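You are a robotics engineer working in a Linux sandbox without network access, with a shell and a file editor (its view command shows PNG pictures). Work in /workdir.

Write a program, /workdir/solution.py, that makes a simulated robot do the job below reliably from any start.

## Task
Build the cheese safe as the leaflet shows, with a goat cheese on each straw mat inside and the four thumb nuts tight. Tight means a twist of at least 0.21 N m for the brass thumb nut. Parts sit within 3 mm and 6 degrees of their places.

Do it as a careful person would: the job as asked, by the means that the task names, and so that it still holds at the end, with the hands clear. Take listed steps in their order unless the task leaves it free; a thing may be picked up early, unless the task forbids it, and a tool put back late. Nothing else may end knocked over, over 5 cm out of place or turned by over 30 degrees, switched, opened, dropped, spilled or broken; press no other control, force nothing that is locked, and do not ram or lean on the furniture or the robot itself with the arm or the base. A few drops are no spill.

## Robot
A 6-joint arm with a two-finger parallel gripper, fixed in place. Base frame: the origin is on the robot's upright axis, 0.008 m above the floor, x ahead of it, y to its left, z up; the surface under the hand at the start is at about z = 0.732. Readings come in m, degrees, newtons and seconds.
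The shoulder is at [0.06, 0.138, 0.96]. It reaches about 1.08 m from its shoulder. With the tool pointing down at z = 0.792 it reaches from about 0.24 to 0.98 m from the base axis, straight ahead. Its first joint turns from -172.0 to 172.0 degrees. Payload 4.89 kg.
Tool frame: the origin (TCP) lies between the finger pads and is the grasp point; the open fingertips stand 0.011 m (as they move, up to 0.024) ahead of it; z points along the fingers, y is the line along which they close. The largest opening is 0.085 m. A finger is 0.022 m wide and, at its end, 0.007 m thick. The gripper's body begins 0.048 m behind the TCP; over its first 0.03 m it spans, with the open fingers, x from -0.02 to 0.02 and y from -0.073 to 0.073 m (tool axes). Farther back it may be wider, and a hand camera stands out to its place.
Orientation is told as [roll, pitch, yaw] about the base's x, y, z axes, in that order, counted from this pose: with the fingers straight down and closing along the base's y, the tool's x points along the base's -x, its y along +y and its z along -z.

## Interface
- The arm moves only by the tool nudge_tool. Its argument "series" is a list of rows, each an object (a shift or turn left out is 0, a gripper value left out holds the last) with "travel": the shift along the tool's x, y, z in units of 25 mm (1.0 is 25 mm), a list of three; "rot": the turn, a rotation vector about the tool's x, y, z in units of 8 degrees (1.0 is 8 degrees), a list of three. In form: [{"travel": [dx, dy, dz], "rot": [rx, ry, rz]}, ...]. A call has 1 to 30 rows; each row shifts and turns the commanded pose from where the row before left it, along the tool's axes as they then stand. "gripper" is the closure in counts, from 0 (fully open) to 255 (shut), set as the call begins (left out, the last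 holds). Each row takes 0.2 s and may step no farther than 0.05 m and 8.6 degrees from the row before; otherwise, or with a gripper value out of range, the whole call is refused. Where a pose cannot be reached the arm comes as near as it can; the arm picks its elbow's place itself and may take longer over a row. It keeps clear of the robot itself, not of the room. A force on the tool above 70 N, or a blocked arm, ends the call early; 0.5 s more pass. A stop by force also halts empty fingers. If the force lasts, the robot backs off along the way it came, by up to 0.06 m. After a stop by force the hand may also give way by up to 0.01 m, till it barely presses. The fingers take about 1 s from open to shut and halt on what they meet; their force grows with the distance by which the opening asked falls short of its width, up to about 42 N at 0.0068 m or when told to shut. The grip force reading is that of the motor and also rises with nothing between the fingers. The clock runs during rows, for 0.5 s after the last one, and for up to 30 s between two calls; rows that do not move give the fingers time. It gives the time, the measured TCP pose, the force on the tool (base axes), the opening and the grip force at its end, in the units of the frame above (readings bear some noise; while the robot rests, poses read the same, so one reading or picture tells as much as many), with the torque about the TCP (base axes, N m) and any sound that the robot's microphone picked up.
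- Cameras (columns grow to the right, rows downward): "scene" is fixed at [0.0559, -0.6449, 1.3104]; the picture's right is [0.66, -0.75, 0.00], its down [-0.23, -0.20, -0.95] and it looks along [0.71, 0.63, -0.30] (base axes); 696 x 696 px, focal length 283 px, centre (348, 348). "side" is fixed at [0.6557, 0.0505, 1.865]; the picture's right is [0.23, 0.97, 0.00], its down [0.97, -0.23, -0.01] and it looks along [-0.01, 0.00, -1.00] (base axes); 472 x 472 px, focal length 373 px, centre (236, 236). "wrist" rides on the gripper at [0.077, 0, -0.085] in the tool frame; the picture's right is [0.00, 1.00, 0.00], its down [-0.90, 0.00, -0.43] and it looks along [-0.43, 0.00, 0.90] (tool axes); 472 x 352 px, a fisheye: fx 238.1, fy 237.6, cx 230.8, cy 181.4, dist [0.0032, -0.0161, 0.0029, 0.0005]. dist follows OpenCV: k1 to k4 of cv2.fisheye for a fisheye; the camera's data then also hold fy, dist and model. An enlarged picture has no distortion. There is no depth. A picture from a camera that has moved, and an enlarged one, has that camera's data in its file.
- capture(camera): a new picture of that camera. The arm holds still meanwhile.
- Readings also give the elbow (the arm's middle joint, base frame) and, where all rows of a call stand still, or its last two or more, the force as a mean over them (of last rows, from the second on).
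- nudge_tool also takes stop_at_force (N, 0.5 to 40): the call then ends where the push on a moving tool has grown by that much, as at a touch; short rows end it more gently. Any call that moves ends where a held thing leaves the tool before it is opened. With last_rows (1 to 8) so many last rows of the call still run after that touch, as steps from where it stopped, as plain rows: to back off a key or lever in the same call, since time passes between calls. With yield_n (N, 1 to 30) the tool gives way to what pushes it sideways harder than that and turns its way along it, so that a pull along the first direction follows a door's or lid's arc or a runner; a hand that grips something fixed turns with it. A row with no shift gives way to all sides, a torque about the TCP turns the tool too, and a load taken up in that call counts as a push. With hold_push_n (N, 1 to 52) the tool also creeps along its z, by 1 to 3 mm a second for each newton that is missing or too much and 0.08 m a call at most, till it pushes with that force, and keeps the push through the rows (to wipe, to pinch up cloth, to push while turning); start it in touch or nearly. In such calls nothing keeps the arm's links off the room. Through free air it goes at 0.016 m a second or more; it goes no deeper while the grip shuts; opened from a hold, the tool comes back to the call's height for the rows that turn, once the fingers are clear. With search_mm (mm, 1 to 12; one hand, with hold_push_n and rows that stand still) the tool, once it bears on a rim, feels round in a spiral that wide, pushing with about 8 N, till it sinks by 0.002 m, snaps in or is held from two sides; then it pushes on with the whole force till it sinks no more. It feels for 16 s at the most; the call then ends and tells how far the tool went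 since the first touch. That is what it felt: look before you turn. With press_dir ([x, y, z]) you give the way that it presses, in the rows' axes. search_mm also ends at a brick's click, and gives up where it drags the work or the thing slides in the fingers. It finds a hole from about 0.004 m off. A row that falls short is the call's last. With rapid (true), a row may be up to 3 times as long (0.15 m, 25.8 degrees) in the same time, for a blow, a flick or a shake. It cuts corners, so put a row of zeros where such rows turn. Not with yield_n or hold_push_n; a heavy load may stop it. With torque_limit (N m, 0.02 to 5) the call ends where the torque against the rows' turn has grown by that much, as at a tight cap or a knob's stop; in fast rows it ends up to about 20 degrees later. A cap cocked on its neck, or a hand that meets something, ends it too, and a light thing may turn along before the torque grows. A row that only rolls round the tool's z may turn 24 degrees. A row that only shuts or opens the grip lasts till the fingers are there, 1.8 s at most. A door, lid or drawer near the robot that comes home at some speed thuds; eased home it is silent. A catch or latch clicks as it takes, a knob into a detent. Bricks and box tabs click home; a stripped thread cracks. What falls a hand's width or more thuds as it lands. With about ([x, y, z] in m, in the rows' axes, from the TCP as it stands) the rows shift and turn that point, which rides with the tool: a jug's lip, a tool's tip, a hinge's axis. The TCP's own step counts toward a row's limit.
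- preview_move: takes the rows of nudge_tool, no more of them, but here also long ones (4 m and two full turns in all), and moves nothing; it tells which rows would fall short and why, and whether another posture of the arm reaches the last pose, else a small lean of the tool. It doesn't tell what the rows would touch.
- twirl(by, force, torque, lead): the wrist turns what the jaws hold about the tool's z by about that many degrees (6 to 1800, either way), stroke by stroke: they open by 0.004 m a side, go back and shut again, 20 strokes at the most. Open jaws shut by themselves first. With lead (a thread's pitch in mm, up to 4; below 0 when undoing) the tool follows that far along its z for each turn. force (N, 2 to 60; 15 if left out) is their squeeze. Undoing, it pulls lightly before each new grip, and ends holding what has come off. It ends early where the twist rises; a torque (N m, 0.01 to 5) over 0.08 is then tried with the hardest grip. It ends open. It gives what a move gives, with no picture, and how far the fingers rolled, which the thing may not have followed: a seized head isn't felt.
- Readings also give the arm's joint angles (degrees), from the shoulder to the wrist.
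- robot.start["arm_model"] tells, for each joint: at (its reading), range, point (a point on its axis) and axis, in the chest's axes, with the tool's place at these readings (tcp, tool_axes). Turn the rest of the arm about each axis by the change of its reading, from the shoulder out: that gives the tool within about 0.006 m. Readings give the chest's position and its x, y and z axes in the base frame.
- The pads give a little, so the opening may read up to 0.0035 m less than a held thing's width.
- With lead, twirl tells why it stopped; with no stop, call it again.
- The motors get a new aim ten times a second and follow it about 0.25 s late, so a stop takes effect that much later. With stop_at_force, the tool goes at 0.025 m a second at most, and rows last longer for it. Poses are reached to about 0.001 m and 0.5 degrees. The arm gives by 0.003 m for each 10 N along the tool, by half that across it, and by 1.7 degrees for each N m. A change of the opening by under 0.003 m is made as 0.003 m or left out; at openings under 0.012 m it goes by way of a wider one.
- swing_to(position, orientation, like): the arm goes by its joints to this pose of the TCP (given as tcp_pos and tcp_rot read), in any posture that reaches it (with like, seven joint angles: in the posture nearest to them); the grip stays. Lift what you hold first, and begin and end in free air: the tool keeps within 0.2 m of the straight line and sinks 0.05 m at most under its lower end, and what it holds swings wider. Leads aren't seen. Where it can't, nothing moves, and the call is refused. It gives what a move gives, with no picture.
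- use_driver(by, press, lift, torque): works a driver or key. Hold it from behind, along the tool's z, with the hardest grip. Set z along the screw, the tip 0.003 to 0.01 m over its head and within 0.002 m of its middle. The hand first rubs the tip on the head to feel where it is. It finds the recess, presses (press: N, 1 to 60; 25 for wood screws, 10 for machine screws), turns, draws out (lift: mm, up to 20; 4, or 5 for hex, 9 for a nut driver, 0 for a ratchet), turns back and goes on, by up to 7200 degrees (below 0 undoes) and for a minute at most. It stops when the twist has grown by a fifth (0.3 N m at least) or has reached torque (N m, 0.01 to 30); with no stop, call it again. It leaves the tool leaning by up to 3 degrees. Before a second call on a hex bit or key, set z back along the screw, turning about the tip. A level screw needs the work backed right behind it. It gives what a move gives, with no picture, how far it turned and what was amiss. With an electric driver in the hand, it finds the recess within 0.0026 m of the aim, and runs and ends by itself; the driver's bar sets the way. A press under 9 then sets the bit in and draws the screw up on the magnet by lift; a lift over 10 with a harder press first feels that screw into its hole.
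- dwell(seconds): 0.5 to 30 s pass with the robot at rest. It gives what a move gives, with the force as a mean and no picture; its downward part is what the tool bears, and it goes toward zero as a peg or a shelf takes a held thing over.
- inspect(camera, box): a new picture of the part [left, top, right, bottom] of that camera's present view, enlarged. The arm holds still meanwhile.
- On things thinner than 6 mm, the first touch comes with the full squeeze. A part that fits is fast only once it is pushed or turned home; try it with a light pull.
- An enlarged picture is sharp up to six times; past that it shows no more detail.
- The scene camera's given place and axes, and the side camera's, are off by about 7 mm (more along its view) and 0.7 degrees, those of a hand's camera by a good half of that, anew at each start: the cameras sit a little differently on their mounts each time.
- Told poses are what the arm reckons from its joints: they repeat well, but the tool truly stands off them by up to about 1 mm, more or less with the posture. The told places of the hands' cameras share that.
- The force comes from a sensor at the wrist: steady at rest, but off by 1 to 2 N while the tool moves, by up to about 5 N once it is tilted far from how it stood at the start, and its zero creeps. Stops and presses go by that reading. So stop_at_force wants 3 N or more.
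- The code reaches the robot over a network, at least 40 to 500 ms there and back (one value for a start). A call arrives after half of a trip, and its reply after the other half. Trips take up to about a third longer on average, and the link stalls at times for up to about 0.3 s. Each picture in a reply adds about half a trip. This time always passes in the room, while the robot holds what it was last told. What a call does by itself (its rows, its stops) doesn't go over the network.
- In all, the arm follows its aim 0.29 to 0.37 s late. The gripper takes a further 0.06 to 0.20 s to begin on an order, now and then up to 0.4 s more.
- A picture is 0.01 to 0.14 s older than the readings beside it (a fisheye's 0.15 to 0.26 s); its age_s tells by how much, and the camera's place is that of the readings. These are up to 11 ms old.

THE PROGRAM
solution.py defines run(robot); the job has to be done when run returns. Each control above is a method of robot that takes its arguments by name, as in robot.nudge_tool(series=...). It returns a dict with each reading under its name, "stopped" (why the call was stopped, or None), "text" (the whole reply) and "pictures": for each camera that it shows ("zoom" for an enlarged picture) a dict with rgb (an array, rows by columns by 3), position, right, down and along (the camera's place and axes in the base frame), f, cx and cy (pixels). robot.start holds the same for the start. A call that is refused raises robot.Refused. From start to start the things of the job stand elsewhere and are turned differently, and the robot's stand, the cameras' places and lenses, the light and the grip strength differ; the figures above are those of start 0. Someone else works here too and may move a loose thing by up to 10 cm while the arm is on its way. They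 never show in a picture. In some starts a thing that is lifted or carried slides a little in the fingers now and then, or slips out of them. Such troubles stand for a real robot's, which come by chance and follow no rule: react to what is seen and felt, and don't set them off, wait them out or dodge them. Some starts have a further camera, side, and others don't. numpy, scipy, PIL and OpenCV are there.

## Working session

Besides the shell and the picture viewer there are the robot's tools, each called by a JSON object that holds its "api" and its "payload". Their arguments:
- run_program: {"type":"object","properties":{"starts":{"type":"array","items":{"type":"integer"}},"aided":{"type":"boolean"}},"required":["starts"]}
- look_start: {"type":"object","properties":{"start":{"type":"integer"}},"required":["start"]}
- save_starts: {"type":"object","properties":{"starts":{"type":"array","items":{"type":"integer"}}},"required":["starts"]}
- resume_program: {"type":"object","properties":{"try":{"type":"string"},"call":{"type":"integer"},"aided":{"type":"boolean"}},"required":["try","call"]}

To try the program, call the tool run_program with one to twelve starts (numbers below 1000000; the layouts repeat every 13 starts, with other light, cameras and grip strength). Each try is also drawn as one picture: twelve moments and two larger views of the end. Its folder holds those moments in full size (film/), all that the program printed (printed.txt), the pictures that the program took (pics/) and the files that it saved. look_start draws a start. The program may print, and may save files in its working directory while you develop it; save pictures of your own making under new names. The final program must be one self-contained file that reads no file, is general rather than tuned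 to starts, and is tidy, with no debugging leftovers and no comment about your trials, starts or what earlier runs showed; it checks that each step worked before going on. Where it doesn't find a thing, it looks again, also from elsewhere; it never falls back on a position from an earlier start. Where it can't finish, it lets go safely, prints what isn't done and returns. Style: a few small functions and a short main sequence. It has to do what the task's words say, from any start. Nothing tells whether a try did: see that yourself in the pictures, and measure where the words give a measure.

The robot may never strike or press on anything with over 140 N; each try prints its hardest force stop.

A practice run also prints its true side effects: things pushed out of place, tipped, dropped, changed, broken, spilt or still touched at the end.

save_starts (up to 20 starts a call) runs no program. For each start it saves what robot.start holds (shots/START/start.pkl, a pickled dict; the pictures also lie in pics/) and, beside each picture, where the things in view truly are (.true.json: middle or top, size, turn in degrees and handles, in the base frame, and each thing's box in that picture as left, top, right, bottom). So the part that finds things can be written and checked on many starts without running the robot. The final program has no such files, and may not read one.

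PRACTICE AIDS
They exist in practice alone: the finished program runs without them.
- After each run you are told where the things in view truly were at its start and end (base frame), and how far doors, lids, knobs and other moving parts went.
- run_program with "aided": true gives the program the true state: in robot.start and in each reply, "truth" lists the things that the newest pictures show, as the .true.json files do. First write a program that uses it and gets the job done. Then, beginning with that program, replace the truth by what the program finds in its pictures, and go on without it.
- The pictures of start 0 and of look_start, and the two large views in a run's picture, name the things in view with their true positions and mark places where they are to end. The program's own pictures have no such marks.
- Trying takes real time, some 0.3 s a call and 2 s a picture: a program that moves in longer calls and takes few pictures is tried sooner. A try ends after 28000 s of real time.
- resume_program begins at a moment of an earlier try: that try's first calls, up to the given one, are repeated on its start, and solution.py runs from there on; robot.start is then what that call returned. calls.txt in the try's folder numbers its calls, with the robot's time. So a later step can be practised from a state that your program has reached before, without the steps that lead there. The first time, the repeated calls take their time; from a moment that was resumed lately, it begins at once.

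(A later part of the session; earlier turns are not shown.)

```bash
cd /workdir && ls && wc -l src/*.py && cat build.sh && ls tries 2>/dev/null | tail -20
```

```text
__pycache__
ba0.py
build.sh
drops.py
ed.py
lay.py
lib0.py
meas.py
meas2.py
meas3.py
mkres.py
mont.py
off.py
ov.py
ovc.py
pics
rec.py
rec.sh
runs
shots
show.sh
solution.py
src
src_v1
src_v2
src_v3
src_v4
start0
t_base.py
t_dm.py
t_dn.py
t_ex.py
t_fall.py
t_hit.py
t_lay.py
t_plan.py
t_plan2.py
t_plan3.py
t_q.py
t_q2.py
t_q3.py
t_r.py
t_rod.py
t_s.py
t_s2.py
t_sl.py
t_spot.py
t_way.py
vis0.py
x9.pkl
   248 src/a_arm.py
   240 src/b_shapes.py
   162 src/c_camera.py
   144 src/d_spot.py
    21 src/dev_head.py
   331 src/e_bench.py
   557 src/f_work.py
     2 src/h_all.py
   392 src/old_core.py
     1 src/x_cfg.py
    29 src/x_drop.py
    30 src/x_flip.py
    10 src/x_hand.py
    11 src/x_mesh.py
     5 src/x_one.py
    20 src/x_panel.py
    22 src/x_probe.py
    18 src/x_q.py
    18 src/x_slip.py
    15 src/x_state.py
    23 src/x_survey.py
    65 src/z_dev.py
  2364 total
#!/bin/bash
cd /workdir
if [ "$1" = final ]; then cat src/[a-g]_*.py | grep -v '^ *LOG(' > solution.py; else cat src/[a-h]_*.py "$@" src/z_dev.py > solution.py; fi
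python3 -m py_compile solution.py && wc -l solution.py
```

```bash
cd /workdir && cat rec.py && python3 rec.py '038_*' | head -150
```

```text
import sys,re,glob
# compact story of runs: rec.py pattern [from to] ; -v for all lines
v='-v' in sys.argv;A=[a for a in sys.argv[1:] if a!='-v'];lo,hi=(int(A[1]),int(A[2])) if len(A)>2 else (0,1e9)
for f in sorted(glob.glob('/workdir/runs/%s/dev.txt'%A[0])):
    print('==',f.split('/')[-2]);last=''
    for l in open(f):
        m=re.match(r'(\d+)/\d+ +(.*)',l)
        if not m:
            if len(A)<3 and re.match(r"\w+Error",l): print(l.rstrip()[:150])
            continue
        n,t=int(m[1]),m[2]
        if not lo<=n<=hi or t.startswith('spot'): continue
        if not v and not re.match(r'TROUBLE (?!practice)|examine|put|down False|plan \d\d\d|seek|PRACTICE|levered|Traceback',t) and not (t.startswith('plan') and last.startswith(('examine','put'))): continue
        if not v and t.startswith('examine') and last.startswith('examine') and t.split('TRUE')[-1]==last.split('TRUE')[-1]: continue
        last=t
        t=re.sub(r'\([^)]*\)',lambda g:re.sub(r'-?\d+\.\d+',lambda x:('%.1f'%float(x[0])) if v and abs(float(x[0]))<20 else '%d'%round(float(x[0])),g[0]).replace(' | ','|'),t)
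        t=re.sub(r'; the commanded pose[^\']*| z \[.*|PRACTICE | M\[[^]]*\]','',t);t=re.sub(r'(?<=[\[ -])0\.(\d{1,3})(?=,|\] yaw)',lambda x:str(int(x[1].ljust(3,'0'))),t)
        print(n,re.sub(' +',' ',t)[:170])
== 038_start204
65 TROUBLE the cheese is not as it seemed (481 89 812|0 0 -23)
79 examine cheese (478 89 774|2 12 -171) 1.00 
79 plan 20 (479 89 772|180 8 179) (1 0 -2|180 5 180) 50 False
147 TROUBLE a part slipped out of the fingers (469 378 1018|0 0 18)
165 examine post (327 409 751|-90 0 85) 1.00 
181 examine post (327 408 751|-90 0 85) 0.99 
181 plan 88 (332 408 760|-180 -60 -5) (-10 0 0|150 0 -90) 26 False
462 down False (1 -2 -28|0 0 0) [-1.9 0.2 -1.7]
462 TROUBLE the fingers met something beside the thumb nut (467 180 796|0 0 -61)
529 down False (-1 2 -29|1 0 -1) [-2.6 0.5 0.8]
529 TROUBLE the fingers met something beside the thumb nut (467 180 797|-1 0 115)
== 038_start206
== 038_start212
== 038_start213
254 TROUBLE a part slipped out of the fingers (930 226 1025|-5 -6 57)
272 examine short panel (819 290 743|111 0 -123) 0.82 
292 examine short panel (819 290 743|111 0 -123) 0.84 
292 plan 291 (857 208 788|-150 -21 -33) (20 0 68|0 90 0) 34 (589 132 850|0 0 60)
299 TROUBLE a part slipped out of the fingers (857 226 815|-30 21 147)
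317 examine short panel (833 320 745|-108 1 56) 0.90 
337 examine short panel (918 264 778|72 1 56) 0.90 
337 plan 482 (846 256 776|151 18 147) (54 0 68|0 90 0) 34 (562 86 799|60 -90 0)
345 levered 0.0068 [ 0.6 -2.3 1.9] 
354 put (2 0 1|0 0 0) F[ 1. -0.6 0.5] 
354 plan 47 (613 173 809|-180 -75 -120) (-10 0 -4|-180 -15 -180) 6 False
== 038_start214
413 plan 186 (570 184 772|180 15 180) (0 0 13|180 -15 180) 27 (550 228 759|0 0 -39)
426 put (-1 0 0|0 0 0) F[ 0.6 -0.3 1.1] 
438 examine thumb nut (548 229 759|0 -1 -40) 1.00 
438 plan 22 (548 230 772|-179 0 -161) (0 0 13|180 0 180) 27 False
== 038_start215
== 038_start216
== 038_start217
91 examine cheese (478 89 774|-11 7 120) 1.00 
99 examine cheese (478 89 774|11 -6 -64) 1.00 
99 plan 20 (479 89 772|180 8 178) (1 0 -2|-180 5 -180) 50 False
432 down False (0 -1 -26|0 0 0) [-1.8 0. 0. ]
432 TROUBLE the fingers met something beside the thumb nut (468 179 794|0 0 -60)
497 down False (-1 2 -28|0 0 0) [-2.4 0.4 -2.8]
497 TROUBLE the fingers met something beside the thumb nut (467 179 796|0 0 120)
== 038_start218
435 TROUBLE a thumb nut did not get tight (816 201 902|0 1 -65)
445 examine thumb nut (816 202 889|0 1 90) 1.00 
445 plan 35 (816 202 906|-179 0 -179) (0 0 17|180 0 180) 24 False
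== 038_start219
== 038_start220
40 TROUBLE the cheese is not as it seemed (493 126 802|0 0 -58)
417 plan 187 (546 286 760|180 15 -180) (0 0 13|180 -15 180) 26 (496 215 748|0 0 -1)
430 put (-1 0 0|0 0 0) F[0.2 0.8 1.1] 
442 examine thumb nut (494 215 748|0 1 -30) 1.00 
442 plan 24 (494 215 761|-180 -1 174) (0 0 13|-180 0 -180) 26 False
496 plan 194 (835 256 760|-180 15 -30) (0 0 13|180 -15 180) 26 (532 415 748|0 0 -3)
511 put (-1 0 0|0 0 0) F[1.9 0.3 0.6] 
523 examine thumb nut (530 415 749|1 0 30) 1.00 
523 plan 24 (530 415 762|179 0 -158) (0 0 13|180 0 180) 26 False
== 038_start221
```

```bash
cd /workdir && cat src/a_arm.py src/b_shapes.py
```

```text
"""Builds the cheese safe: cheeses, posts, short panels, long panels, roof, thumb nuts.

Everything is measured in enlarged pictures of the wrist camera, by fitting the parts' outlines
to their edges. Poses are 4 x 4 frames in metres. A part's frame lies in the middle of its top
face. Shapes are given in kit millimetres, whose true length is measured on the base.
"""
from dataclasses import dataclass
from functools import lru_cache, partial
from itertools import product
from typing import Callable

import cv2
import numpy as np
from scipy import ndimage
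from scipy.spatial import ConvexHull
from scipy.spatial.transform import Rotation


class Trouble(Exception):
    """A step did not work."""


class Dropped(Trouble):
    """What the hand held has left it."""


class OutOfReach(Trouble):
    """A part lies so that the fingers cannot get round it."""


class DeadEnd(Trouble):
    """Trying again would not help."""


# ---------------------------------------------------------------- frames

UP = np.array([0.0, 0.0, 1.0])
FINGERS_DOWN = np.diag([-1.0, 1.0, -1.0, 1.0])
norm, inv = np.linalg.norm, np.linalg.inv


def frame(x=0.0, y=0.0, z=0.0, roll=0.0, pitch=0.0, yaw=0.0):
    pose = np.eye(4)
    pose[:3, :3] = Rotation.from_euler("xyz", [roll, pitch, yaw], degrees=True).as_matrix()
    pose[:3, 3] = x, y, z
    return pose


def twist(shift, rotvec):
    pose = np.eye(4)
    pose[:3, :3] = cv2.Rodrigues(np.array(rotvec, float))[0]
    pose[:3, 3] = shift
    return pose


def apply(pose, points):
    return np.asarray(points) @ pose[:3, :3].T + pose[:3, 3]


def unit(v):
    return v / (norm(v, axis=-1, keepdims=True) + 1e-12)


def raised(pose, height):
    return frame(z=height) @ pose


def yaw_of(pose):
    return np.degrees(np.arctan2(pose[1, 0], pose[0, 0]))


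def turn_between(a, b):
    """The rotation vector from pose a to pose b, in a's axes and in degrees."""
    return Rotation.from_matrix(a[:3, :3].T @ b[:3, :3]).as_rotvec(degrees=True)


def gap(a, b):
    return norm(a[:3, 3] - b[:3, 3])


def level_gap(a, b):
    return norm(a[:2, 3] - b[:2, 3])


def lean_of(pose):
    return np.degrees(np.arccos(min(1.0, abs(pose[2, 2]))))


# ---------------------------------------------------------------- the arm

SHOULDER = np.array([0.06, 0.0, 0.96])
HAND_LENGTH, WRIST_LINK, WRIST_SIDE = 0.2423, 0.1, 0.1327
MAX_STRETCH, MAX_ROLL = 0.808, 165.0
MAX_OPENING = 0.085


def wrist_axes(position, axis):
    """The tool's axes with the last joint at zero, and the places of the three wrist joints."""
    wrist = position - HAND_LENGTH * axis
    x, y, _ = wrist - SHOULDER
    pan = np.arctan2(y, x) - np.arcsin(min(1.0, WRIST_SIDE / np.hypot(x, y)))
    side = np.array([-np.sin(pan), np.cos(pan), 0.0])
    link = unit(np.cross(axis, side))
    joints = np.cumsum([wrist, -WRIST_LINK * link, -WRIST_SIDE * side], axis=0)
    return np.c_[-link, np.cross(link, axis), axis], joints


def posture(pose):
    """The arm's stretch (m) and the angle of its last joint (degrees) at a tool pose."""
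    axes, joints = wrist_axes(pose[:3, 3], pose[:3, 2])
    x, y, _ = pose[:3, 0] @ axes
    return norm(joints[2] - SHOULDER), np.degrees(np.arctan2(y, x))


def tool_pose(position, axis=-UP, roll=0.0):
    pose = frame(*position)
    pose[:3, :3] = wrist_axes(pose[:3, 3], axis)[0]
    return pose @ frame(yaw=roll)


def reachable(pose):
    stretch, roll = posture(pose)
    joints = wrist_axes(pose[:3, 3], pose[:3, 2])[1]
    sideways = abs(unit(joints[1] - joints[2]) @ pose[:3, 2])
    return 0.2 < stretch <= MAX_STRETCH and abs(roll) <= MAX_ROLL and sideways < 0.93


def within_reach(pose, pivot=None):
    """The pose, leant about a pivot as far as the arm needs in order to reach it."""
    pivot = pose[:3, 3] if pivot is None else pivot
    lean = twist(pivot, 0.01 * unit(np.cross(pivot - SHOULDER, UP))) @ frame(*-pivot)
    for _ in range(90):
        if posture(pose)[0] <= MAX_STRETCH + 0.003:
            break
        pose = lean @ pose
    return pose


def way_between(a, b, count):
    """Poses on a straight line along which the last joint turns evenly, clear of its ends."""
    rolls = np.linspace(posture(a)[1], posture(b)[1], count + 1)
    way = [within_reach(tool_pose(mix[:3, 3], unit(mix[:3, 2]), roll))
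           for mix, roll in zip(np.linspace(a, b, count + 1), rolls)]
    return [a] + way[1:-1] + [b]


def rows_between(a, b, step):
    """The rows from pose to pose. They sink slowly, so that nothing can be struck hard."""
    roll = abs(posture(b)[1] - posture(a)[1])
    count = int(max(gap(a, b) / step, (a[2, 3] - b[2, 3]) / 0.018, roll / 12)) + 1
    while True:
        way = way_between(a, b, count)
        rows = [{"travel": ((inv(p) @ q)[:3, 3] / 0.025).tolist(),
                 "rot": (turn_between(p, q) / 8).tolist()} for p, q in zip(way, way[1:])]
        if max(norm(row["rot"]) for row in rows) <= 1.05 or count > 200:
            return rows
        count += 1 + count // 8


def backed(tool, distance):
    """The tool drawn off along its pads, as nearly upward as may be."""
    way = unit(UP - tool[2, 1] * tool[:3, 1] - 0.2 * tool[:3, 2])
    return frame(*distance * way) @ tool


def fingertip(opening):
    """How far the fingertips stand ahead of the TCP."""
    return np.sqrt(0.0572 ** 2 - (opening / 2 - 0.006) ** 2) - 0.033


@lru_cache
def hand_balls(opening):
    """Balls (centre, radius) that fill the fingers, knuckles, palm, body, cable box and camera."""
    tip, pad = 1000 * fingertip(opening), 500 * opening
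    blocks = (((-7.5, -2.5, 2.5, 7.5), (pad + 3.5,), tip - np.arange(3.5, 40, 5), 3.7),
              ((-7, 7), (pad + 12,), (tip - 45,), 13), ((-7, 7), (33 + pad / 1.4,), (-72, -55), 14),
              ((0,), (0, 22), (-68, -90), 22), ((0,), (0,), (-120, -150, -180), 42),
              ((-45,), (8,), (-93, -112), 16), ((58, 83), (0,), (-100,), 22))
    return np.array([(x, side * y, z, radius) for *grid, radius in blocks
                     for x, y, z in product(*grid) for side in (1, -1)]) / 1000


def arm_balls(tool, opening):
    """The centres and radii of balls that fill the hand and the wrist at a pose."""
    hand, joints = hand_balls(opening), wrist_axes(tool[:3, 3], tool[:3, 2])[1]
    return np.r_[apply(tool, hand[:, :3]), joints], np.r_[hand[:, 3], [0.065] * 3]


class Arm:
    """Moves the tool and keeps the newest readings."""

    def __init__(self, robot):
        self.robot = robot
        self.note(robot.start)

    def note(self, reply):
        self.pose = frame(*reply["tcp_pos"], *reply["tcp_rot"]) @ FINGERS_DOWN
        self.force, self.opening = np.array(reply["force"]), reply["grip_width"]
        self.stopped = reply.get("stopped") or ""
        if "left the tool" in self.stopped:
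            raise Dropped("a part slipped out of the fingers")
        return reply

    def nudge(self, rows, **options):
        """Runs some rows. Tells whether they ran to their end."""
        try:
            reply = self.note(self.robot.nudge_tool(series=rows, **options))
        except self.robot.Refused as refusal:
            raise Trouble(f"a move was refused ({refusal})") from refusal
        return not (reply["stopped"] or "out of reach" in reply["text"])

    def move(self, *poses, step=0.04, **options):
        """Goes through the poses and comes to rest. Tells whether nothing stopped it."""
        way = (self.pose,) + poses
        rows = [row for a, b in zip(way, way[1:]) for row in rows_between(a, b, step) + [{}]]
        rows.append({})
        return all(self.nudge(rows[k:k + 30], **options) for k in range(0, len(rows), 30))

    def travel(self, goal, height):
        """Goes toward a pose, as far as the arm can, by way of the free air above a height."""
        ends = [within_reach(raised(p, max(0.0, height - p[2, 3]))) for p in (self.pose, goal)]
        if not self.move(*ends, goal) and self.stopped:
            raise Trouble("the arm was stopped on its way")

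    def edge_toward(self, goal, tip):
        """A damped step that brings a point of the tool's frame toward its place at the goal.

        The joints stick and slip, so the tool's lean is left as it is."""
        here, there = apply(self.pose, tip), apply(goal, tip)
        yaw = self.pose[2, :3] @ turn_between(self.pose, goal)
        aim = here + (there - here) * [0.7, 0.7, 1.0]
        self.move(frame(*aim, yaw=0.7 * yaw) @ frame(*-here) @ self.pose, step=0.003)

    def lower(self, depth, step, force):
        """Feels its way straight down. Tells whether it got there without a touch."""
        before = self.force[2]
        free = self.move(raised(self.pose, -depth), step=step, stop_at_force=force)
        return free and self.force[2] - before < force

    def pressing(self, force):
        """The options of a move that bears straight down all along."""
        return {"hold_push_n": force, "press_dir": (-UP @ self.pose[:3, :3]).tolist()}

    def jaws(self, opening):
        counts = int(np.clip(round(255 * (1 - opening / MAX_OPENING)), 0, 255))
        self.nudge([{}], gripper=counts)


# ---------------------------------------------------------------- the parts' shapes
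# An outline is an array of edge points with their tangents, as seen from a point `eye`.
# The tangents keep the part on their left.

CORNERS = np.array([[1, 1], [-1, 1], [-1, -1], [1, -1]])
RODS = CORNERS * [85.0, 65.0]
SLAB, ROD_TOP, MAT_X, MAT_RADIUS = 18.0, 129.5, 38.0, 30.9
POST_HEIGHT, PANEL_HEIGHT, BAR, RACK_FLOOR, ROOF_THICKNESS = 110.0, 109.0, 15.0, 8.0, 10.0
ROOF_TOP = POST_HEIGHT + ROOF_THICKNESS
POST_SECTION = np.array([[-13, -13], [13, -13], [13, -3.65], [7, -3.65], [7, 3.65], [13, 3.65],
                         [13, 13], [3.65, 13], [3.65, 7], [-3.65, 7], [-3.65, 13], [-13, 13]])
CHEESE_RINGS = (0, 21.0), (-2.5, 23.4), (-16, 25.15), (-29.5, 23.4), (-32, 21.0)


def circle(centre, radius, count=32):
    """A disc's edge or, with a radius below zero, a hole's."""
    angle = np.linspace(0, 2 * np.pi, count, endpoint=False)
    out = np.c_[np.cos(angle), np.sin(angle), np.zeros(count)]
    return np.c_[centre + radius * out, np.cross(UP, out)]


def line(a, b, count=8):
    along = np.subtract(b, a)
    shares = np.arange(1, count + 1)[:, None] / (count + 1)
    return np.hstack([a + shares * along, 0 * shares + unit(along)])


def sides(corners):
    return zip(corners, np.roll(corners, -1, axis=0))


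def rounded(edges, radius, eye):
    """The silhouette of round bars that run along the edges."""
    out = unit(np.cross(edges[:, 3:], eye - edges[:, :3]))
    return np.c_[edges[:, :3] + radius * out, edges[:, 3:]]


def facing(edges, eye):
    """How squarely the wall under each level edge faces the eye, from -1 to 1."""
    return (unit(eye - edges[:, :3]) * np.cross(edges[:, 3:], UP)).sum(1)


def prism(corners, top, foot, eye):
    """The end of an upright prism that faces the eye, and the outer walls that do."""
    edges, grazing = [], 0.08 * norm(eye - foot * UP)
    count = int(top - foot) // (12 if norm(eye[:2]) < 2 * abs(eye[2]) else 6)
    for a, b in sides(corners):
        out = unit(np.array([b[1] - a[1], a[0] - b[0]]))
        outer = ((corners - a) @ out < 0.01).all()
        shown = outer and (eye[:2] - a) @ out > grazing
        for z, rise in ((top, eye[2] - top), (foot, foot - eye[2])):
            if shown or rise > 2 * grazing:
                edges.append(line([*a, z], [*b, z], int(1.7 * np.sqrt(norm(b - a)))))
        if shown:
            edges += [line([*c, top], [*c, foot], count) for c in (a, b)]
    return np.vstack(edges or [line(top * UP, foot * UP)])


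def bore(radius, foot, eye):
    """The mouth of a hole along z, if the eye looks into one."""
    return [circle(z * UP, -radius, 20) for z, way in ((0, 1), (foot, -1))
            if way * unit(eye - z * UP)[2] > 0.5]


def drum(radius, top, foot, eye):
    """The rims and flanks of a drum. Seen end on, only the near rim counts."""
    oblique = norm(eye[:2]) > 0.5 * norm(eye)
    edges = [rounded(line(a * UP, b * UP, int(top - foot) // 2), radius, eye)
             for a, b in ((top, foot), (foot, top)) if oblique]
    for z, shown in ((top, eye[2] > top), (foot, eye[2] < foot)):
        rim = circle(z * UP, radius, int(3.3 * radius))
        edges.append(rim[shown | oblique & (facing(rim, eye) > 0)])
    return np.vstack(edges)


def slab_outline(eye):
    rim = np.vstack([line([*a, -2], [*b, -2], 40) for a, b in sides(CORNERS * [106, 86])])
    return rounded(rim[facing(rim, eye) < -0.01], 2.0, eye)


def slab_and_mats(eye):
    mats = [circle([x, 0, 0], -MAT_RADIUS, 48) for x in (-MAT_X, MAT_X)]
    return np.vstack([slab_outline(eye)] + mats)


def base_outline(eye):
    rods = [rounded(line([*rod, a], [*rod, b]), 2.85, eye)
            for rod in RODS for a, b in ((20, 120), (120, 20))]
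    return np.vstack([slab_and_mats(eye)] + rods)


def rod_outline(eye):
    """The bevelled tip of a rod, from above."""
    rim = circle([0, 0, -1], 3.0, 36)
    return np.vstack([circle([0, 0, 0], 2.0, 36), rim[facing(rim, eye) < 0.03]])


def cheese_outline(eye):
    rings = np.vstack([circle([0, 0, z], radius, 64)[:, :3] for z, radius in CHEESE_RINGS])
    ahead = unit(-eye)
    right = unit(np.cross(ahead, np.eye(3)[np.argmin(abs(ahead))]))
    rays = (rings - eye) @ np.c_[right, np.cross(right, ahead), ahead]
    hull = ConvexHull(rays[:, :2] / rays[:, 2:])
    loop = np.r_[hull.vertices, hull.vertices[0]]
    run = np.r_[0, np.cumsum(norm(np.diff(hull.points[loop], axis=0), axis=1))]
    share, index = np.modf(np.interp(np.arange(64) / 64 * run[-1], run, np.arange(len(run))))
    starts, ends = rings[loop[index.astype(int)]], rings[loop[index.astype(int) + 1]]
    return np.c_[starts + share[:, None] * (ends - starts), unit(ends - starts)]


def post_outline(eye):
    return np.vstack([prism(POST_SECTION, 0, -POST_HEIGHT, eye), *bore(3.62, -POST_HEIGHT, eye)])


def panel_outline(length, eye):
    """The frame and, where the eye looks well onto its face, the window in it."""
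    edges = [prism(CORNERS * [length / 2, 3.0], 0, -PANEL_HEIGHT, eye)]
    middle, face = -PANEL_HEIGHT / 2 * UP, np.array([0, np.sign(eye[1]), 0])
    if unit(eye - middle) @ face > 0.4:
        halves = [[face[1] * (length / 2 - BAR), 0, 0], [0, 0, PANEL_HEIGHT / 2 - BAR]]
        for a, b in sides(middle + CORNERS @ halves):
            hidden = (eye - a) @ (2 * middle - a - b) < 0
            edges.append(line(a + 3 * hidden * face, b + 3 * hidden * face, 12))
    return np.vstack(edges)


def roof_outline(eye):
    return np.vstack([prism(CORNERS * [104, 84], 0, -ROOF_THICKNESS, eye)]
                     + [circle([*rod, 0], -3.9, 12) for rod in RODS])


def nut_outline(eye):
    """The head, the boss where it shows beside it, and the bore where the eye looks into it."""
    boss = drum(8.5, -12, -17, eye)
    rays = eye - boss[:, :3]
    beside_head = boss[:, :2] + rays[:, :2] * (-12 - boss[:, 2:3]) / (rays[:, 2:] + 1e-9)
    return np.vstack([drum(12.85, 0, -12, eye), boss[norm(beside_head, axis=1) > 12.85],
                      *bore(3.3, -17, eye)])


def slate_outline(eye):
    return prism(CORNERS * [80, 39], 0, -7, eye)


def rim_outline(_eye):
    """A stretch of the table's edge."""
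    return line([0, -150, 0], [0, 150, 0], 60)


@dataclass(frozen=True)
class Kind:
    name: str
    outline: Callable
    size: tuple
    symmetry: int               # it looks the same after so many degrees about its z
    flip: tuple = ()            # z and yaw of the frame from which it is gripped upside down
    pinches: tuple = ()         # where to grip it, best first: how far toward the camera, and z
    width: float = 0.0          # between the pads
    entry: float = 0.0          # how high above its place it meets its rod or grooves
    floor: float = 0.0          # how high above the table it is laid out
    tint: tuple = (-1, 3, -1)   # a mix of red, green and blue in which it outshines the table


ROUND = 30
BASE = Kind("base", slab_and_mats, (216, 176, SLAB), 180, tint=(0, 0, 1))
ROD = Kind("rod", rod_outline, (6, 6, ROD_TOP), ROUND)
HANDLE = Kind("roof handle", None, (80, 14, 30), 180)
SLOT = Kind("slot of the panel stand", None, (130, 40, 26), 180)
LEAFLET = Kind("room for the leaflet", None, (200, 560, 300), 180)
SLATE = Kind("cheese slate", slate_outline, (168, 86, 7), 180, tint=(-2, 0, 1))
CHEESE = Kind("cheese", cheese_outline, (50.3, 50.3, 32), ROUND, (-32, 0), ((0, -12),), 50.3)
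POST = Kind("post", post_outline, (26, 26, POST_HEIGHT), 360, (-POST_HEIGHT, 90),
            ((0, -20), (0, -6), (0, -37), (0, -55)), 26, ROD_TOP)
PANELS = SHORT_PANEL, LONG_PANEL = [
    Kind(name, partial(panel_outline, 2 * half), (2 * half, 6, PANEL_HEIGHT), 180,
         (-PANEL_HEIGHT, 0), ((half - 52, -19),), 6, POST_HEIGHT, RACK_FLOOR)
    for name, half in (("short panel", 57.25), ("long panel", 77.25))]
ROOF = Kind("roof", roof_outline, (208, 168, ROOF_THICKNESS), 180, (), ((0, 18),), 13.5,
            ROD_TOP - POST_HEIGHT)
NUT = Kind("thumb nut", nut_outline, (25.7, 25.7, 17), ROUND, (-12, 0), ((0, 0), (0, -6)), 25.4,
           ROD_TOP - ROOF_TOP)


@dataclass(eq=False)
class Part:
    kind: Kind
    pose: np.ndarray
    astray: bool = False    # it does not stand the way that parts are laid out

    def corners(self, mm):
        box = np.array(list(product((-0.5, 0.5), (-0.5, 0.5), (0, -1))))
        return apply(self.pose, box * self.kind.size * mm)

    def middle(self, mm):
        return self.corners(mm).mean(0)

    def top(self, mm):
        return self.corners(mm)[:, 2].max()


def either_end(kind, mm):
    """A part's own frame and, if it may lie upside down, the frame of its other end."""
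    if not kind.flip:
        return [np.eye(4)]
    return [np.eye(4), frame(z=kind.flip[0] * mm, roll=180, yaw=kind.flip[1])]


def ranger(parts, mm):
    """A function that tells how far each of some points is from each part's box or drum."""
    halves = np.reshape([part.kind.size for part in parts], (-1, 1, 3)) * mm / 2
    middles = np.reshape([part.middle(mm) for part in parts], (-1, 1, 3))
    axes = np.reshape([part.pose[:3, :3] for part in parts], (-1, 3, 3))
    drums = [part.kind.symmetry == ROUND for part in parts]

    def ranges(points):
        local = abs((points - middles) @ axes)
        local[drums, :, :2] = norm(local[drums, :, :2], axis=2, keepdims=True) * [1, 0]
        return norm(np.maximum(local - halves, 0), axis=2)

    return ranges


@dataclass
class Seat:
    """Where a part belongs on the base (x, y, z, yaw), and the corners that it is set by."""
    kind: Kind
    place: tuple
    corners: tuple


POST_SEATS = [Seat(POST, (*RODS[k], POST_HEIGHT, 180 + 90 * k), (k - 2, k)) for k in range(4)]
ROOF_SEAT = Seat(ROOF, (0, 0, ROOF_TOP), (0, 1, 2, 3))
SEATS = ([Seat(CHEESE, (side * MAT_X, 0, CHEESE.size[2] + 1), (0, 2)) for side in (1, -1)]
         + POST_SEATS
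         + [Seat(kind, (*(RODS[k] + RODS[k - 1]) / 2, PANEL_HEIGHT, 90 + 90 * k), (k - 1, k))
            for kind, k in ((SHORT_PANEL, 0), (SHORT_PANEL, 2), (LONG_PANEL, 1), (LONG_PANEL, 3))]
         + [ROOF_SEAT]
         + [Seat(NUT, (*RODS[k], ROOF_TOP + NUT.size[2]), (k,)) for k in range(4)])
```

```bash
cd /workdir && cat src/c_camera.py src/d_spot.py
```

```text
# ---------------------------------------------------------------- the camera

class View:
    """One enlarged picture, with the hand as it stood."""

    def __init__(self, picture, mount, tool, opening):
        self.rgb = picture["rgb"].astype(np.float32)
        self.focal = picture["f"]
        self.centre = np.array([picture["cx"], picture["cy"]]) - 0.5
        self.told = camera_frame(picture)
        self.pose = self.told @ mount
        self.tool, self.opening = tool, opening
        self.clear = np.pad(np.ones(np.array(self.rgb.shape[:2]) - 8, np.uint8), 4)

    def project(self, points):
        local = (points - self.pose[:3, 3]) @ self.pose[:3, :3]
        return self.focal * local[..., :2] / np.maximum(local[..., 2:], 1e-3) + self.centre

    def cover(self, corners):
        """Leaves out what a box hides."""
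        hull = cv2.convexHull(self.project(corners).clip(-2e4, 2e4).astype(np.int32))
        cv2.polylines(cv2.fillConvexPoly(self.clear, hull, 0), [hull], True, 0, 16)

    def shows(self, points):
        """Which points lie in the picture and not behind the hand."""
        pixels = self.project(points).clip(0, np.array(self.clear.shape[::-1]) - 1).astype(int)
        seen = self.clear[pixels[..., 1], pixels[..., 0]] > 0
        eye, local = apply(inv(self.tool), self.pose[:3, 3]), apply(inv(self.tool), points)
        tip, pad = fingertip(self.opening) + 0.001, self.opening / 2 + 0.001
        for x, inner, outer, end in ((0.011, pad, pad + 0.012, tip), (0.0, pad, pad + 0.012, tip),
                                     (-0.011, pad - 0.002, pad + 0.012, tip),
                                     (0.018, pad, 0.075, tip - 0.036), (0.03, 0.0, 0.075, -0.046)):
            share = (eye[0] - x) / np.maximum(eye[0] - local[..., 0], 1e-6)
            _, y, z = np.moveaxis(eye + share[..., None] * (local - eye), -1, 0)
            seen &= ~((share < 1) & (abs(y) >= inner) & (abs(y) < outer) & (z < end))
        return seen

    def sample(self, pixels):
        return cv2.remap(self.rgb, pixels.astype(np.float32), None, cv2.INTER_LINEAR,
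                         borderMode=cv2.BORDER_REPLICATE)

    def edges_near(self, points, tangents, reach):
        """Seeks an edge across each tangent: gives its pixel, its normal and its strength."""
        pixels = self.project(points)
        along = unit(self.project(points + 1e-4 * tangents) - pixels)
        normal = np.c_[-along[:, 1], along[:, 0]]
        steps = np.arange(-reach - 1, reach + 1.01, 0.5)
        lanes = pixels[:, None] + steps[:, None] * normal[:, None]
        profile = np.mean([self.sample(lanes + k * along[:, None]) for k in (-1.5, 0, 1.5)], 0)
        slope = 2 * norm(ndimage.gaussian_filter1d(profile, 1.6, 1, 1, mode="nearest"), axis=2)
        before, at, after = slope[:, :-2], slope[:, 1:-1], slope[:, 2:]
        peaks = at * ((at >= before) & (at > after))
        best = np.argmax(np.sqrt(peaks) * np.exp(-0.5 * (steps[1:-1] / reach) ** 2), axis=1)
        pick = np.arange(len(best)), best
        fine = 0.25 * (before - after)[pick] / np.minimum((before - 2 * at + after)[pick], -1e-6)
        offset = steps[best + 1] + np.clip(fine, -0.25, 0.25)
        return pixels + offset[:, None] * normal, normal, peaks[pick]


def camera_frame(picture):
    pose = frame(*picture["position"])
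    axes = np.c_[picture["right"], picture["down"], picture["along"]]
    pose[:3, :3] = Rotation.from_matrix(axes).as_matrix()
    return pose


class Camera:
    """The wrist camera, with the error of its mount and the length of a kit millimetre."""

    def __init__(self, arm):
        self.arm = arm
        self.lens = arm.robot.start["pictures"]["wrist"]
        self.on_tool = inv(arm.pose) @ camera_frame(self.lens)
        self.mount = np.eye(4)
        self.mm = 0.001

    def snap(self, point, radius):
        """An enlarged picture of a ball of space."""
        x, y, z = apply(inv(self.arm.pose @ self.on_tool @ self.mount), point)
        lens = self.lens
        middle = lens["f"] * np.arctan2(np.hypot(x, y), z) * unit(np.array([x, y]))
        size = np.array(lens["rgb"].shape[1::-1])
        middle = np.clip(middle + [lens["cx"], lens["cy"]], 0, size)
        half = max(35.0, lens["f"] * np.arctan(radius / norm([x, y, z])))
        box = np.clip([middle - half, middle + half], 0, size).astype(int).ravel().tolist()
        picture = self.arm.robot.inspect(camera="wrist", box=box)["pictures"]["zoom"]
        return View(picture, self.mount, self.arm.pose, self.arm.opening)

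    def stance(self, point, distance, roll=0.0, ahead=5.0, aside=0.0, axis=-UP):
        """A tool pose that shows a point so many degrees ahead of and beside the tool's axis."""
        ray = unit(np.array([-np.tan(np.radians(ahead)), np.tan(np.radians(aside)), 1.0]))
        back = self.on_tool[:3, 3] + distance * ray
        return within_reach(tool_pose(point, axis, roll) @ frame(*-back), np.asarray(point))

    def fit(self, views, outline, pose, spread, reach=4.0, axes=None):
        """Fits an outline to the views. Gives its pose and the share of it that lies on edges.

        spread tells how far off the pose may be along (mm) and about (degrees) the given
        axes, or its own.
        Seven more values free the kit's size (percent) and the camera's mount, which are kept.
        reach (mm) is how far from the outline edges are sought at first.
        """
        units = np.r_[[1e-3] * 3, [np.pi / 180] * 3, 0.01, [1e-3] * 3, [np.pi / 180] * 3]
        scale = np.diag(units)[:, :len(spread)] * spread
        values = np.zeros(len(spread))
        axes = pose if axes is None else axes
        local = inv(axes) @ pose

        def state(v):
            x = scale @ v
            return (axes @ twist(x[:3], x[3:6]) @ local, self.mm * (1 + x[6]),
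                    self.mount @ twist(x[7:10], x[10:]))

        for share in (1.0, 0.7, 0.5, 0.3, 0.15, 0.0, 0.0):
            states = [state(values + d) for d in np.r_[1e-3 * np.eye(len(values)), [0 * values]]]
            found = [edge_errors(view, outline, states, share * reach / 1000) for view in views]
            errors, slopes, strength, widths = (np.concatenate(part) for part in zip(*found))
            change = np.zeros(len(values))
            for _ in range(6):
                left = errors + slopes @ change
                weight = np.clip(strength / 12 - 0.2, 0, 1) / (widths ** 2 / 9 + left ** 2)
                weighted = slopes.T * weight
                change = -np.linalg.solve(weighted @ slopes + np.eye(len(values)),
                                          weighted @ errors + values)
            values += change
        pose, self.mm, self.mount = state(values)
        on_edge = (abs(left) < 0.6 * widths) & (strength > 3.5)
        return pose, on_edge.sum() / max(len(on_edge), 20 * len(views))

    def best_fit(self, views, outline, guesses, *options, enough=0.82):
        """Fits from one guess after another until the fit is good. Gives the best."""
        best = None, -1.0
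        for guess in guesses:
            best = max(best, self.fit(views, outline, guess, *options), key=lambda fit: fit[1])
            if best[1] > enough:
                break
        return best

    def likeness(self, views, outline, pose):
        """How well an outline suits all views but the worst, if each may be a little off."""
        qualities = [self.fit([view], outline, pose, (1, 1, 1, 0.1, 0.1, 0.1), 1)[1] for view in views]
        return np.mean(sorted(qualities)[1:])


def edge_errors(view, outline, states, reach):
    """How many pixels the outline is off the edges in the last state, and how that changes
    toward each other state; also the edges' strengths and the width that was searched."""
    pose, mm, mount = states[-1]
    view.pose = view.told @ mount
    edges = outline(apply(inv(pose), view.pose[:3, 3]) / mm)
    points = apply(pose, edges[:, :3] * mm)
    width = max(2.0, max(reach, 0.0005) * view.focal / gap(view.pose, pose))
    found, normal, strength = view.edges_near(points, edges[:, 3:] @ pose[:3, :3].T, width)
    errors = []
    for pose, mm, mount in states:
        view.pose = view.told @ mount
        errors.append(((view.project(apply(pose, edges[:, :3] * mm)) - found) * normal).sum(1))
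    seen = view.shows(points)
    errors = np.array(errors)[:, seen]
    return errors[-1], (errors[:-1] - errors[-1]).T * 1e3, strength[seen], np.full(seen.sum(), width)


# ---------------------------------------------------------------- finding things in a picture

def slopes_from_above(view, points, tint):
    """Which way a view grows lighter in a tint, at each point of a level grid."""
    shade = view.sample(view.project(points)) @ np.float32(tint)
    slope = np.dstack([ndimage.gaussian_filter(shade, 1.0, order) for order in ((0, 1), (1, 0))])
    return slope / (norm(slope, axis=2, keepdims=True) + 4) * view.shows(points)[..., None]


def stamp(edges, yaw):
    """The slopes that an outline (in pixels) makes when it is turned by so many degrees."""
    turn = frame(yaw=yaw)
    half = int(norm(edges[:, :2], axis=1).max()) + 2
    columns, rows, _ = np.rint(apply(turn, edges[:, :3]) + half).astype(int).T
    image = np.zeros((2 * half + 1, 2 * half + 1, 2), np.float32)
    np.add.at(image, (rows, columns), apply(turn, np.cross(UP, edges[:, 3:]))[:, :2] / len(edges))
    return image


def weakest_side(slopes, edges, pose):
    """How well the slopes agree with the worst of the four sides of an outline, up to 1."""
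    columns, rows, _ = apply(pose, edges[:, :3]).T
    found = [ndimage.map_coordinates(slopes[..., k], [rows, columns], order=1) for k in (0, 1)]
    agreement = (pose[:2, :3] @ np.cross(UP, edges[:, 3:]).T * found).sum(0)
    weights = np.maximum(0, np.c_[edges[:, 3:5], -edges[:, 3:5]])
    return (agreement @ weights / weights.sum(0)).min()


def likenesses(view, kind, centre, radius, mm):
    """Level poses round a centre at which a view looks like the top of a kind of part."""
    pixel = 5.0 if kind is SLATE else 1.0 + kind.size[1] // 50
    edges = kind.outline(1e3 * UP) / ([pixel] * 3 + [1] * 3)
    steps = np.arange(-radius, radius, pixel * mm)
    points = centre + np.dstack(np.meshgrid(steps, steps, [0.0]))
    slopes = slopes_from_above(view, points + np.median(edges[:, 2]) * pixel * mm * UP, kind.tint)
    yaws = np.arange(0, kind.symmetry, 260 * pixel / kind.size[0]) if kind.symmetry > 30 else [0]
    score, best = np.zeros((2, len(steps), len(steps)), np.float32)
    for yaw in yaws:
        fits = sum(cv2.filter2D(slopes[..., k], -1, stamp(edges, yaw)[..., k],
                                borderType=cv2.BORDER_CONSTANT) for k in (0, 1))
        best[fits > score] = yaw
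        score = np.maximum(score, fits)
    for row, column in np.argwhere((score == ndimage.maximum_filter(score, 21)) & (score > 0.45)):
        yaw = best[row, column]
        likeness = weakest_side(slopes, edges, frame(column, row, yaw=yaw))
        if likeness > 0.45:
            yield frame(*points[row, column], yaw=yaw), likeness


# ---------------------------------------------------------------- finding a part that has fallen

FACE_DOWN = Rotation.create_group("O")


def grain(view, blur):
    """The way that edges run near each pixel, as a complex number of twice their angle."""
    down, right = (ndimage.gaussian_filter(view.rgb, (1, 1, 0), order)
                   for order in ((1, 0, 0), (0, 1, 0)))
    ways = ((down - 1j * right) ** 2).sum(2)
    ways = ndimage.gaussian_filter(ways / (abs(ways) + 40), blur)
    return ways / (abs(ways) + 0.4 / (1 + blur / 2)) * view.clear


def brassiness(view, size):
    """How much yellower than its surroundings a spot of so many pixels is, at each pixel."""
    yellow, blue = view.rgb[..., :2].min(2), view.rgb[..., 2]
    share = (yellow - blue) / (yellow + blue + 40)
    spots = ndimage.gaussian_filter(share, size / 5) - ndimage.gaussian_filter(share, size)
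    return np.maximum(spots, 0) * view.clear


def look_up(image, pixels):
    pixels = np.rint(pixels).clip(0, np.array(image.shape[::-1]) - 1).astype(int)
    return image[pixels[..., 1], pixels[..., 0]]


def agreement(view, ways, outline, poses, mm):
    """How well an outline follows a view's grain in each of many poses that are turned alike."""
    edges = outline(apply(inv(poses[0]), view.pose[:3, 3]) / mm)
    edges = edges[np.linspace(0, len(edges) - 1, 36).astype(int)] * mm
    starts, ends = (view.project(points @ poses[:, :3, :3].swapaxes(1, 2) + poses[:, None, :3, 3])
                    for points in (edges[:, :3], edges[:, :3] + edges[:, 3:]))
    return (look_up(ways, starts) * (unit(ends - starts) @ [1, -1j]) ** 2).real.mean(1)


def resting_poses(kind, centre, mm, chance, count=300):
    """Random poses, all turned alike, in which a part might rest round a point of the table."""
    turn = Rotation.random(random_state=chance)
    if chance.random() < 0.5:
        turn = Rotation.from_euler("z", chance.uniform(0, 7)) * FACE_DOWN[chance.integers(24)]
    pose, size = twist(centre, turn.as_rotvec()), np.array(kind.size) * mm
    if pose[2, 2] < 0 and not kind.flip:
        pose = pose @ frame(roll=180)
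    pose = raised(pose @ frame(z=size[2] / 2), abs(pose[2, :3]) @ size / 2.2)
    poses = np.tile(pose, (count, 1, 1))
    poses[1:, :2, 3] += chance.normal(0, 0.09, (count - 1, 2))
    poses[:, 2, 3] += chance.choice([0, 0, SLAB, SLAB + ROOF_TOP], count) * mm
    poses[:, 2, 3] += chance.exponential(size.max() / 8, count)
    return poses


def jostled(kind, pose, reach, mm, chance, count=60):
    """The pose, and random ones in which the part's edges lie about so far from there."""
    size = np.array(kind.size) * mm
    levers = np.sqrt(size @ size - size ** 2) / 2.5
    shifts, turns = chance.normal(0, reach, (2, count, 3)) * np.linspace([0], [1], count)
    steps = np.tile(np.eye(4), (count, 1, 1))
    steps[:, :3, 3], steps[:, :3, :3] = shifts, Rotation.from_rotvec(turns / levers).as_matrix()
    return pose @ frame(z=-size[2] / 2) @ steps @ frame(z=size[2] / 2)


def fallen_parts(views, kind, centre, known, mm):
    """The likeliest places of a part that lies anyhow round a centre and is not a known one.

    Many random poses climb toward the views' edges, which are blurred less and less."""
    chance, ranges = np.random.default_rng(0), ranger(known, mm)
    pixel = norm(views[0].pose[:3, 3] - centre) / views[0].focal
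    for view, part in product(views, known):
        if part.kind is NUT:
            view.cover(part.corners(mm))
    brass = [brassiness(view, kind.size[0] * mm / pixel) for view in views if kind is NUT]

    def best_of(poses):
        scores = np.mean([agreement(view, ways, kind.outline, poses, mm)
                          for view, ways in zip(views, grains)], axis=0)
        middles = poses[:, :3, 3] - kind.size[2] * mm / 2 * poses[:, :3, 2]
        scores += sum(look_up(spots, view.project(middles)) for view, spots in zip(views, brass))
        scores[(ranges(middles) < 0.003).any(0)] = 0
        return scores.max(), poses[scores.argmax()]

    batches = (resting_poses(kind, centre, mm, chance) for _ in range(1500))
    for keep, share in zip(np.geomspace(300, 20, 20), np.geomspace(1.0, 0.12, 20)):
        reach = share * 0.0006 * np.sqrt(max(kind.size))
        grains = [grain(view, reach / pixel) for view in views]
        best = sorted(map(best_of, batches), key=lambda found: -found[0])[:int(keep)]
        batches = [jostled(kind, pose, 1.3 * reach, mm, chance) for _, pose in best]
    parts = []
    for part in (Part(kind, pose, astray=True) for score, pose in best if score > 0.3):
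        if all(norm(part.middle(mm) - other.middle(mm)) > 0.02 for other in parts):
            parts.append(part)
    LOG('  fallen', kind.name, ['%.2f' % score for score, _ in best[::4]], [_f(p.pose) for p in parts[:3]])
    return parts[:3]
```

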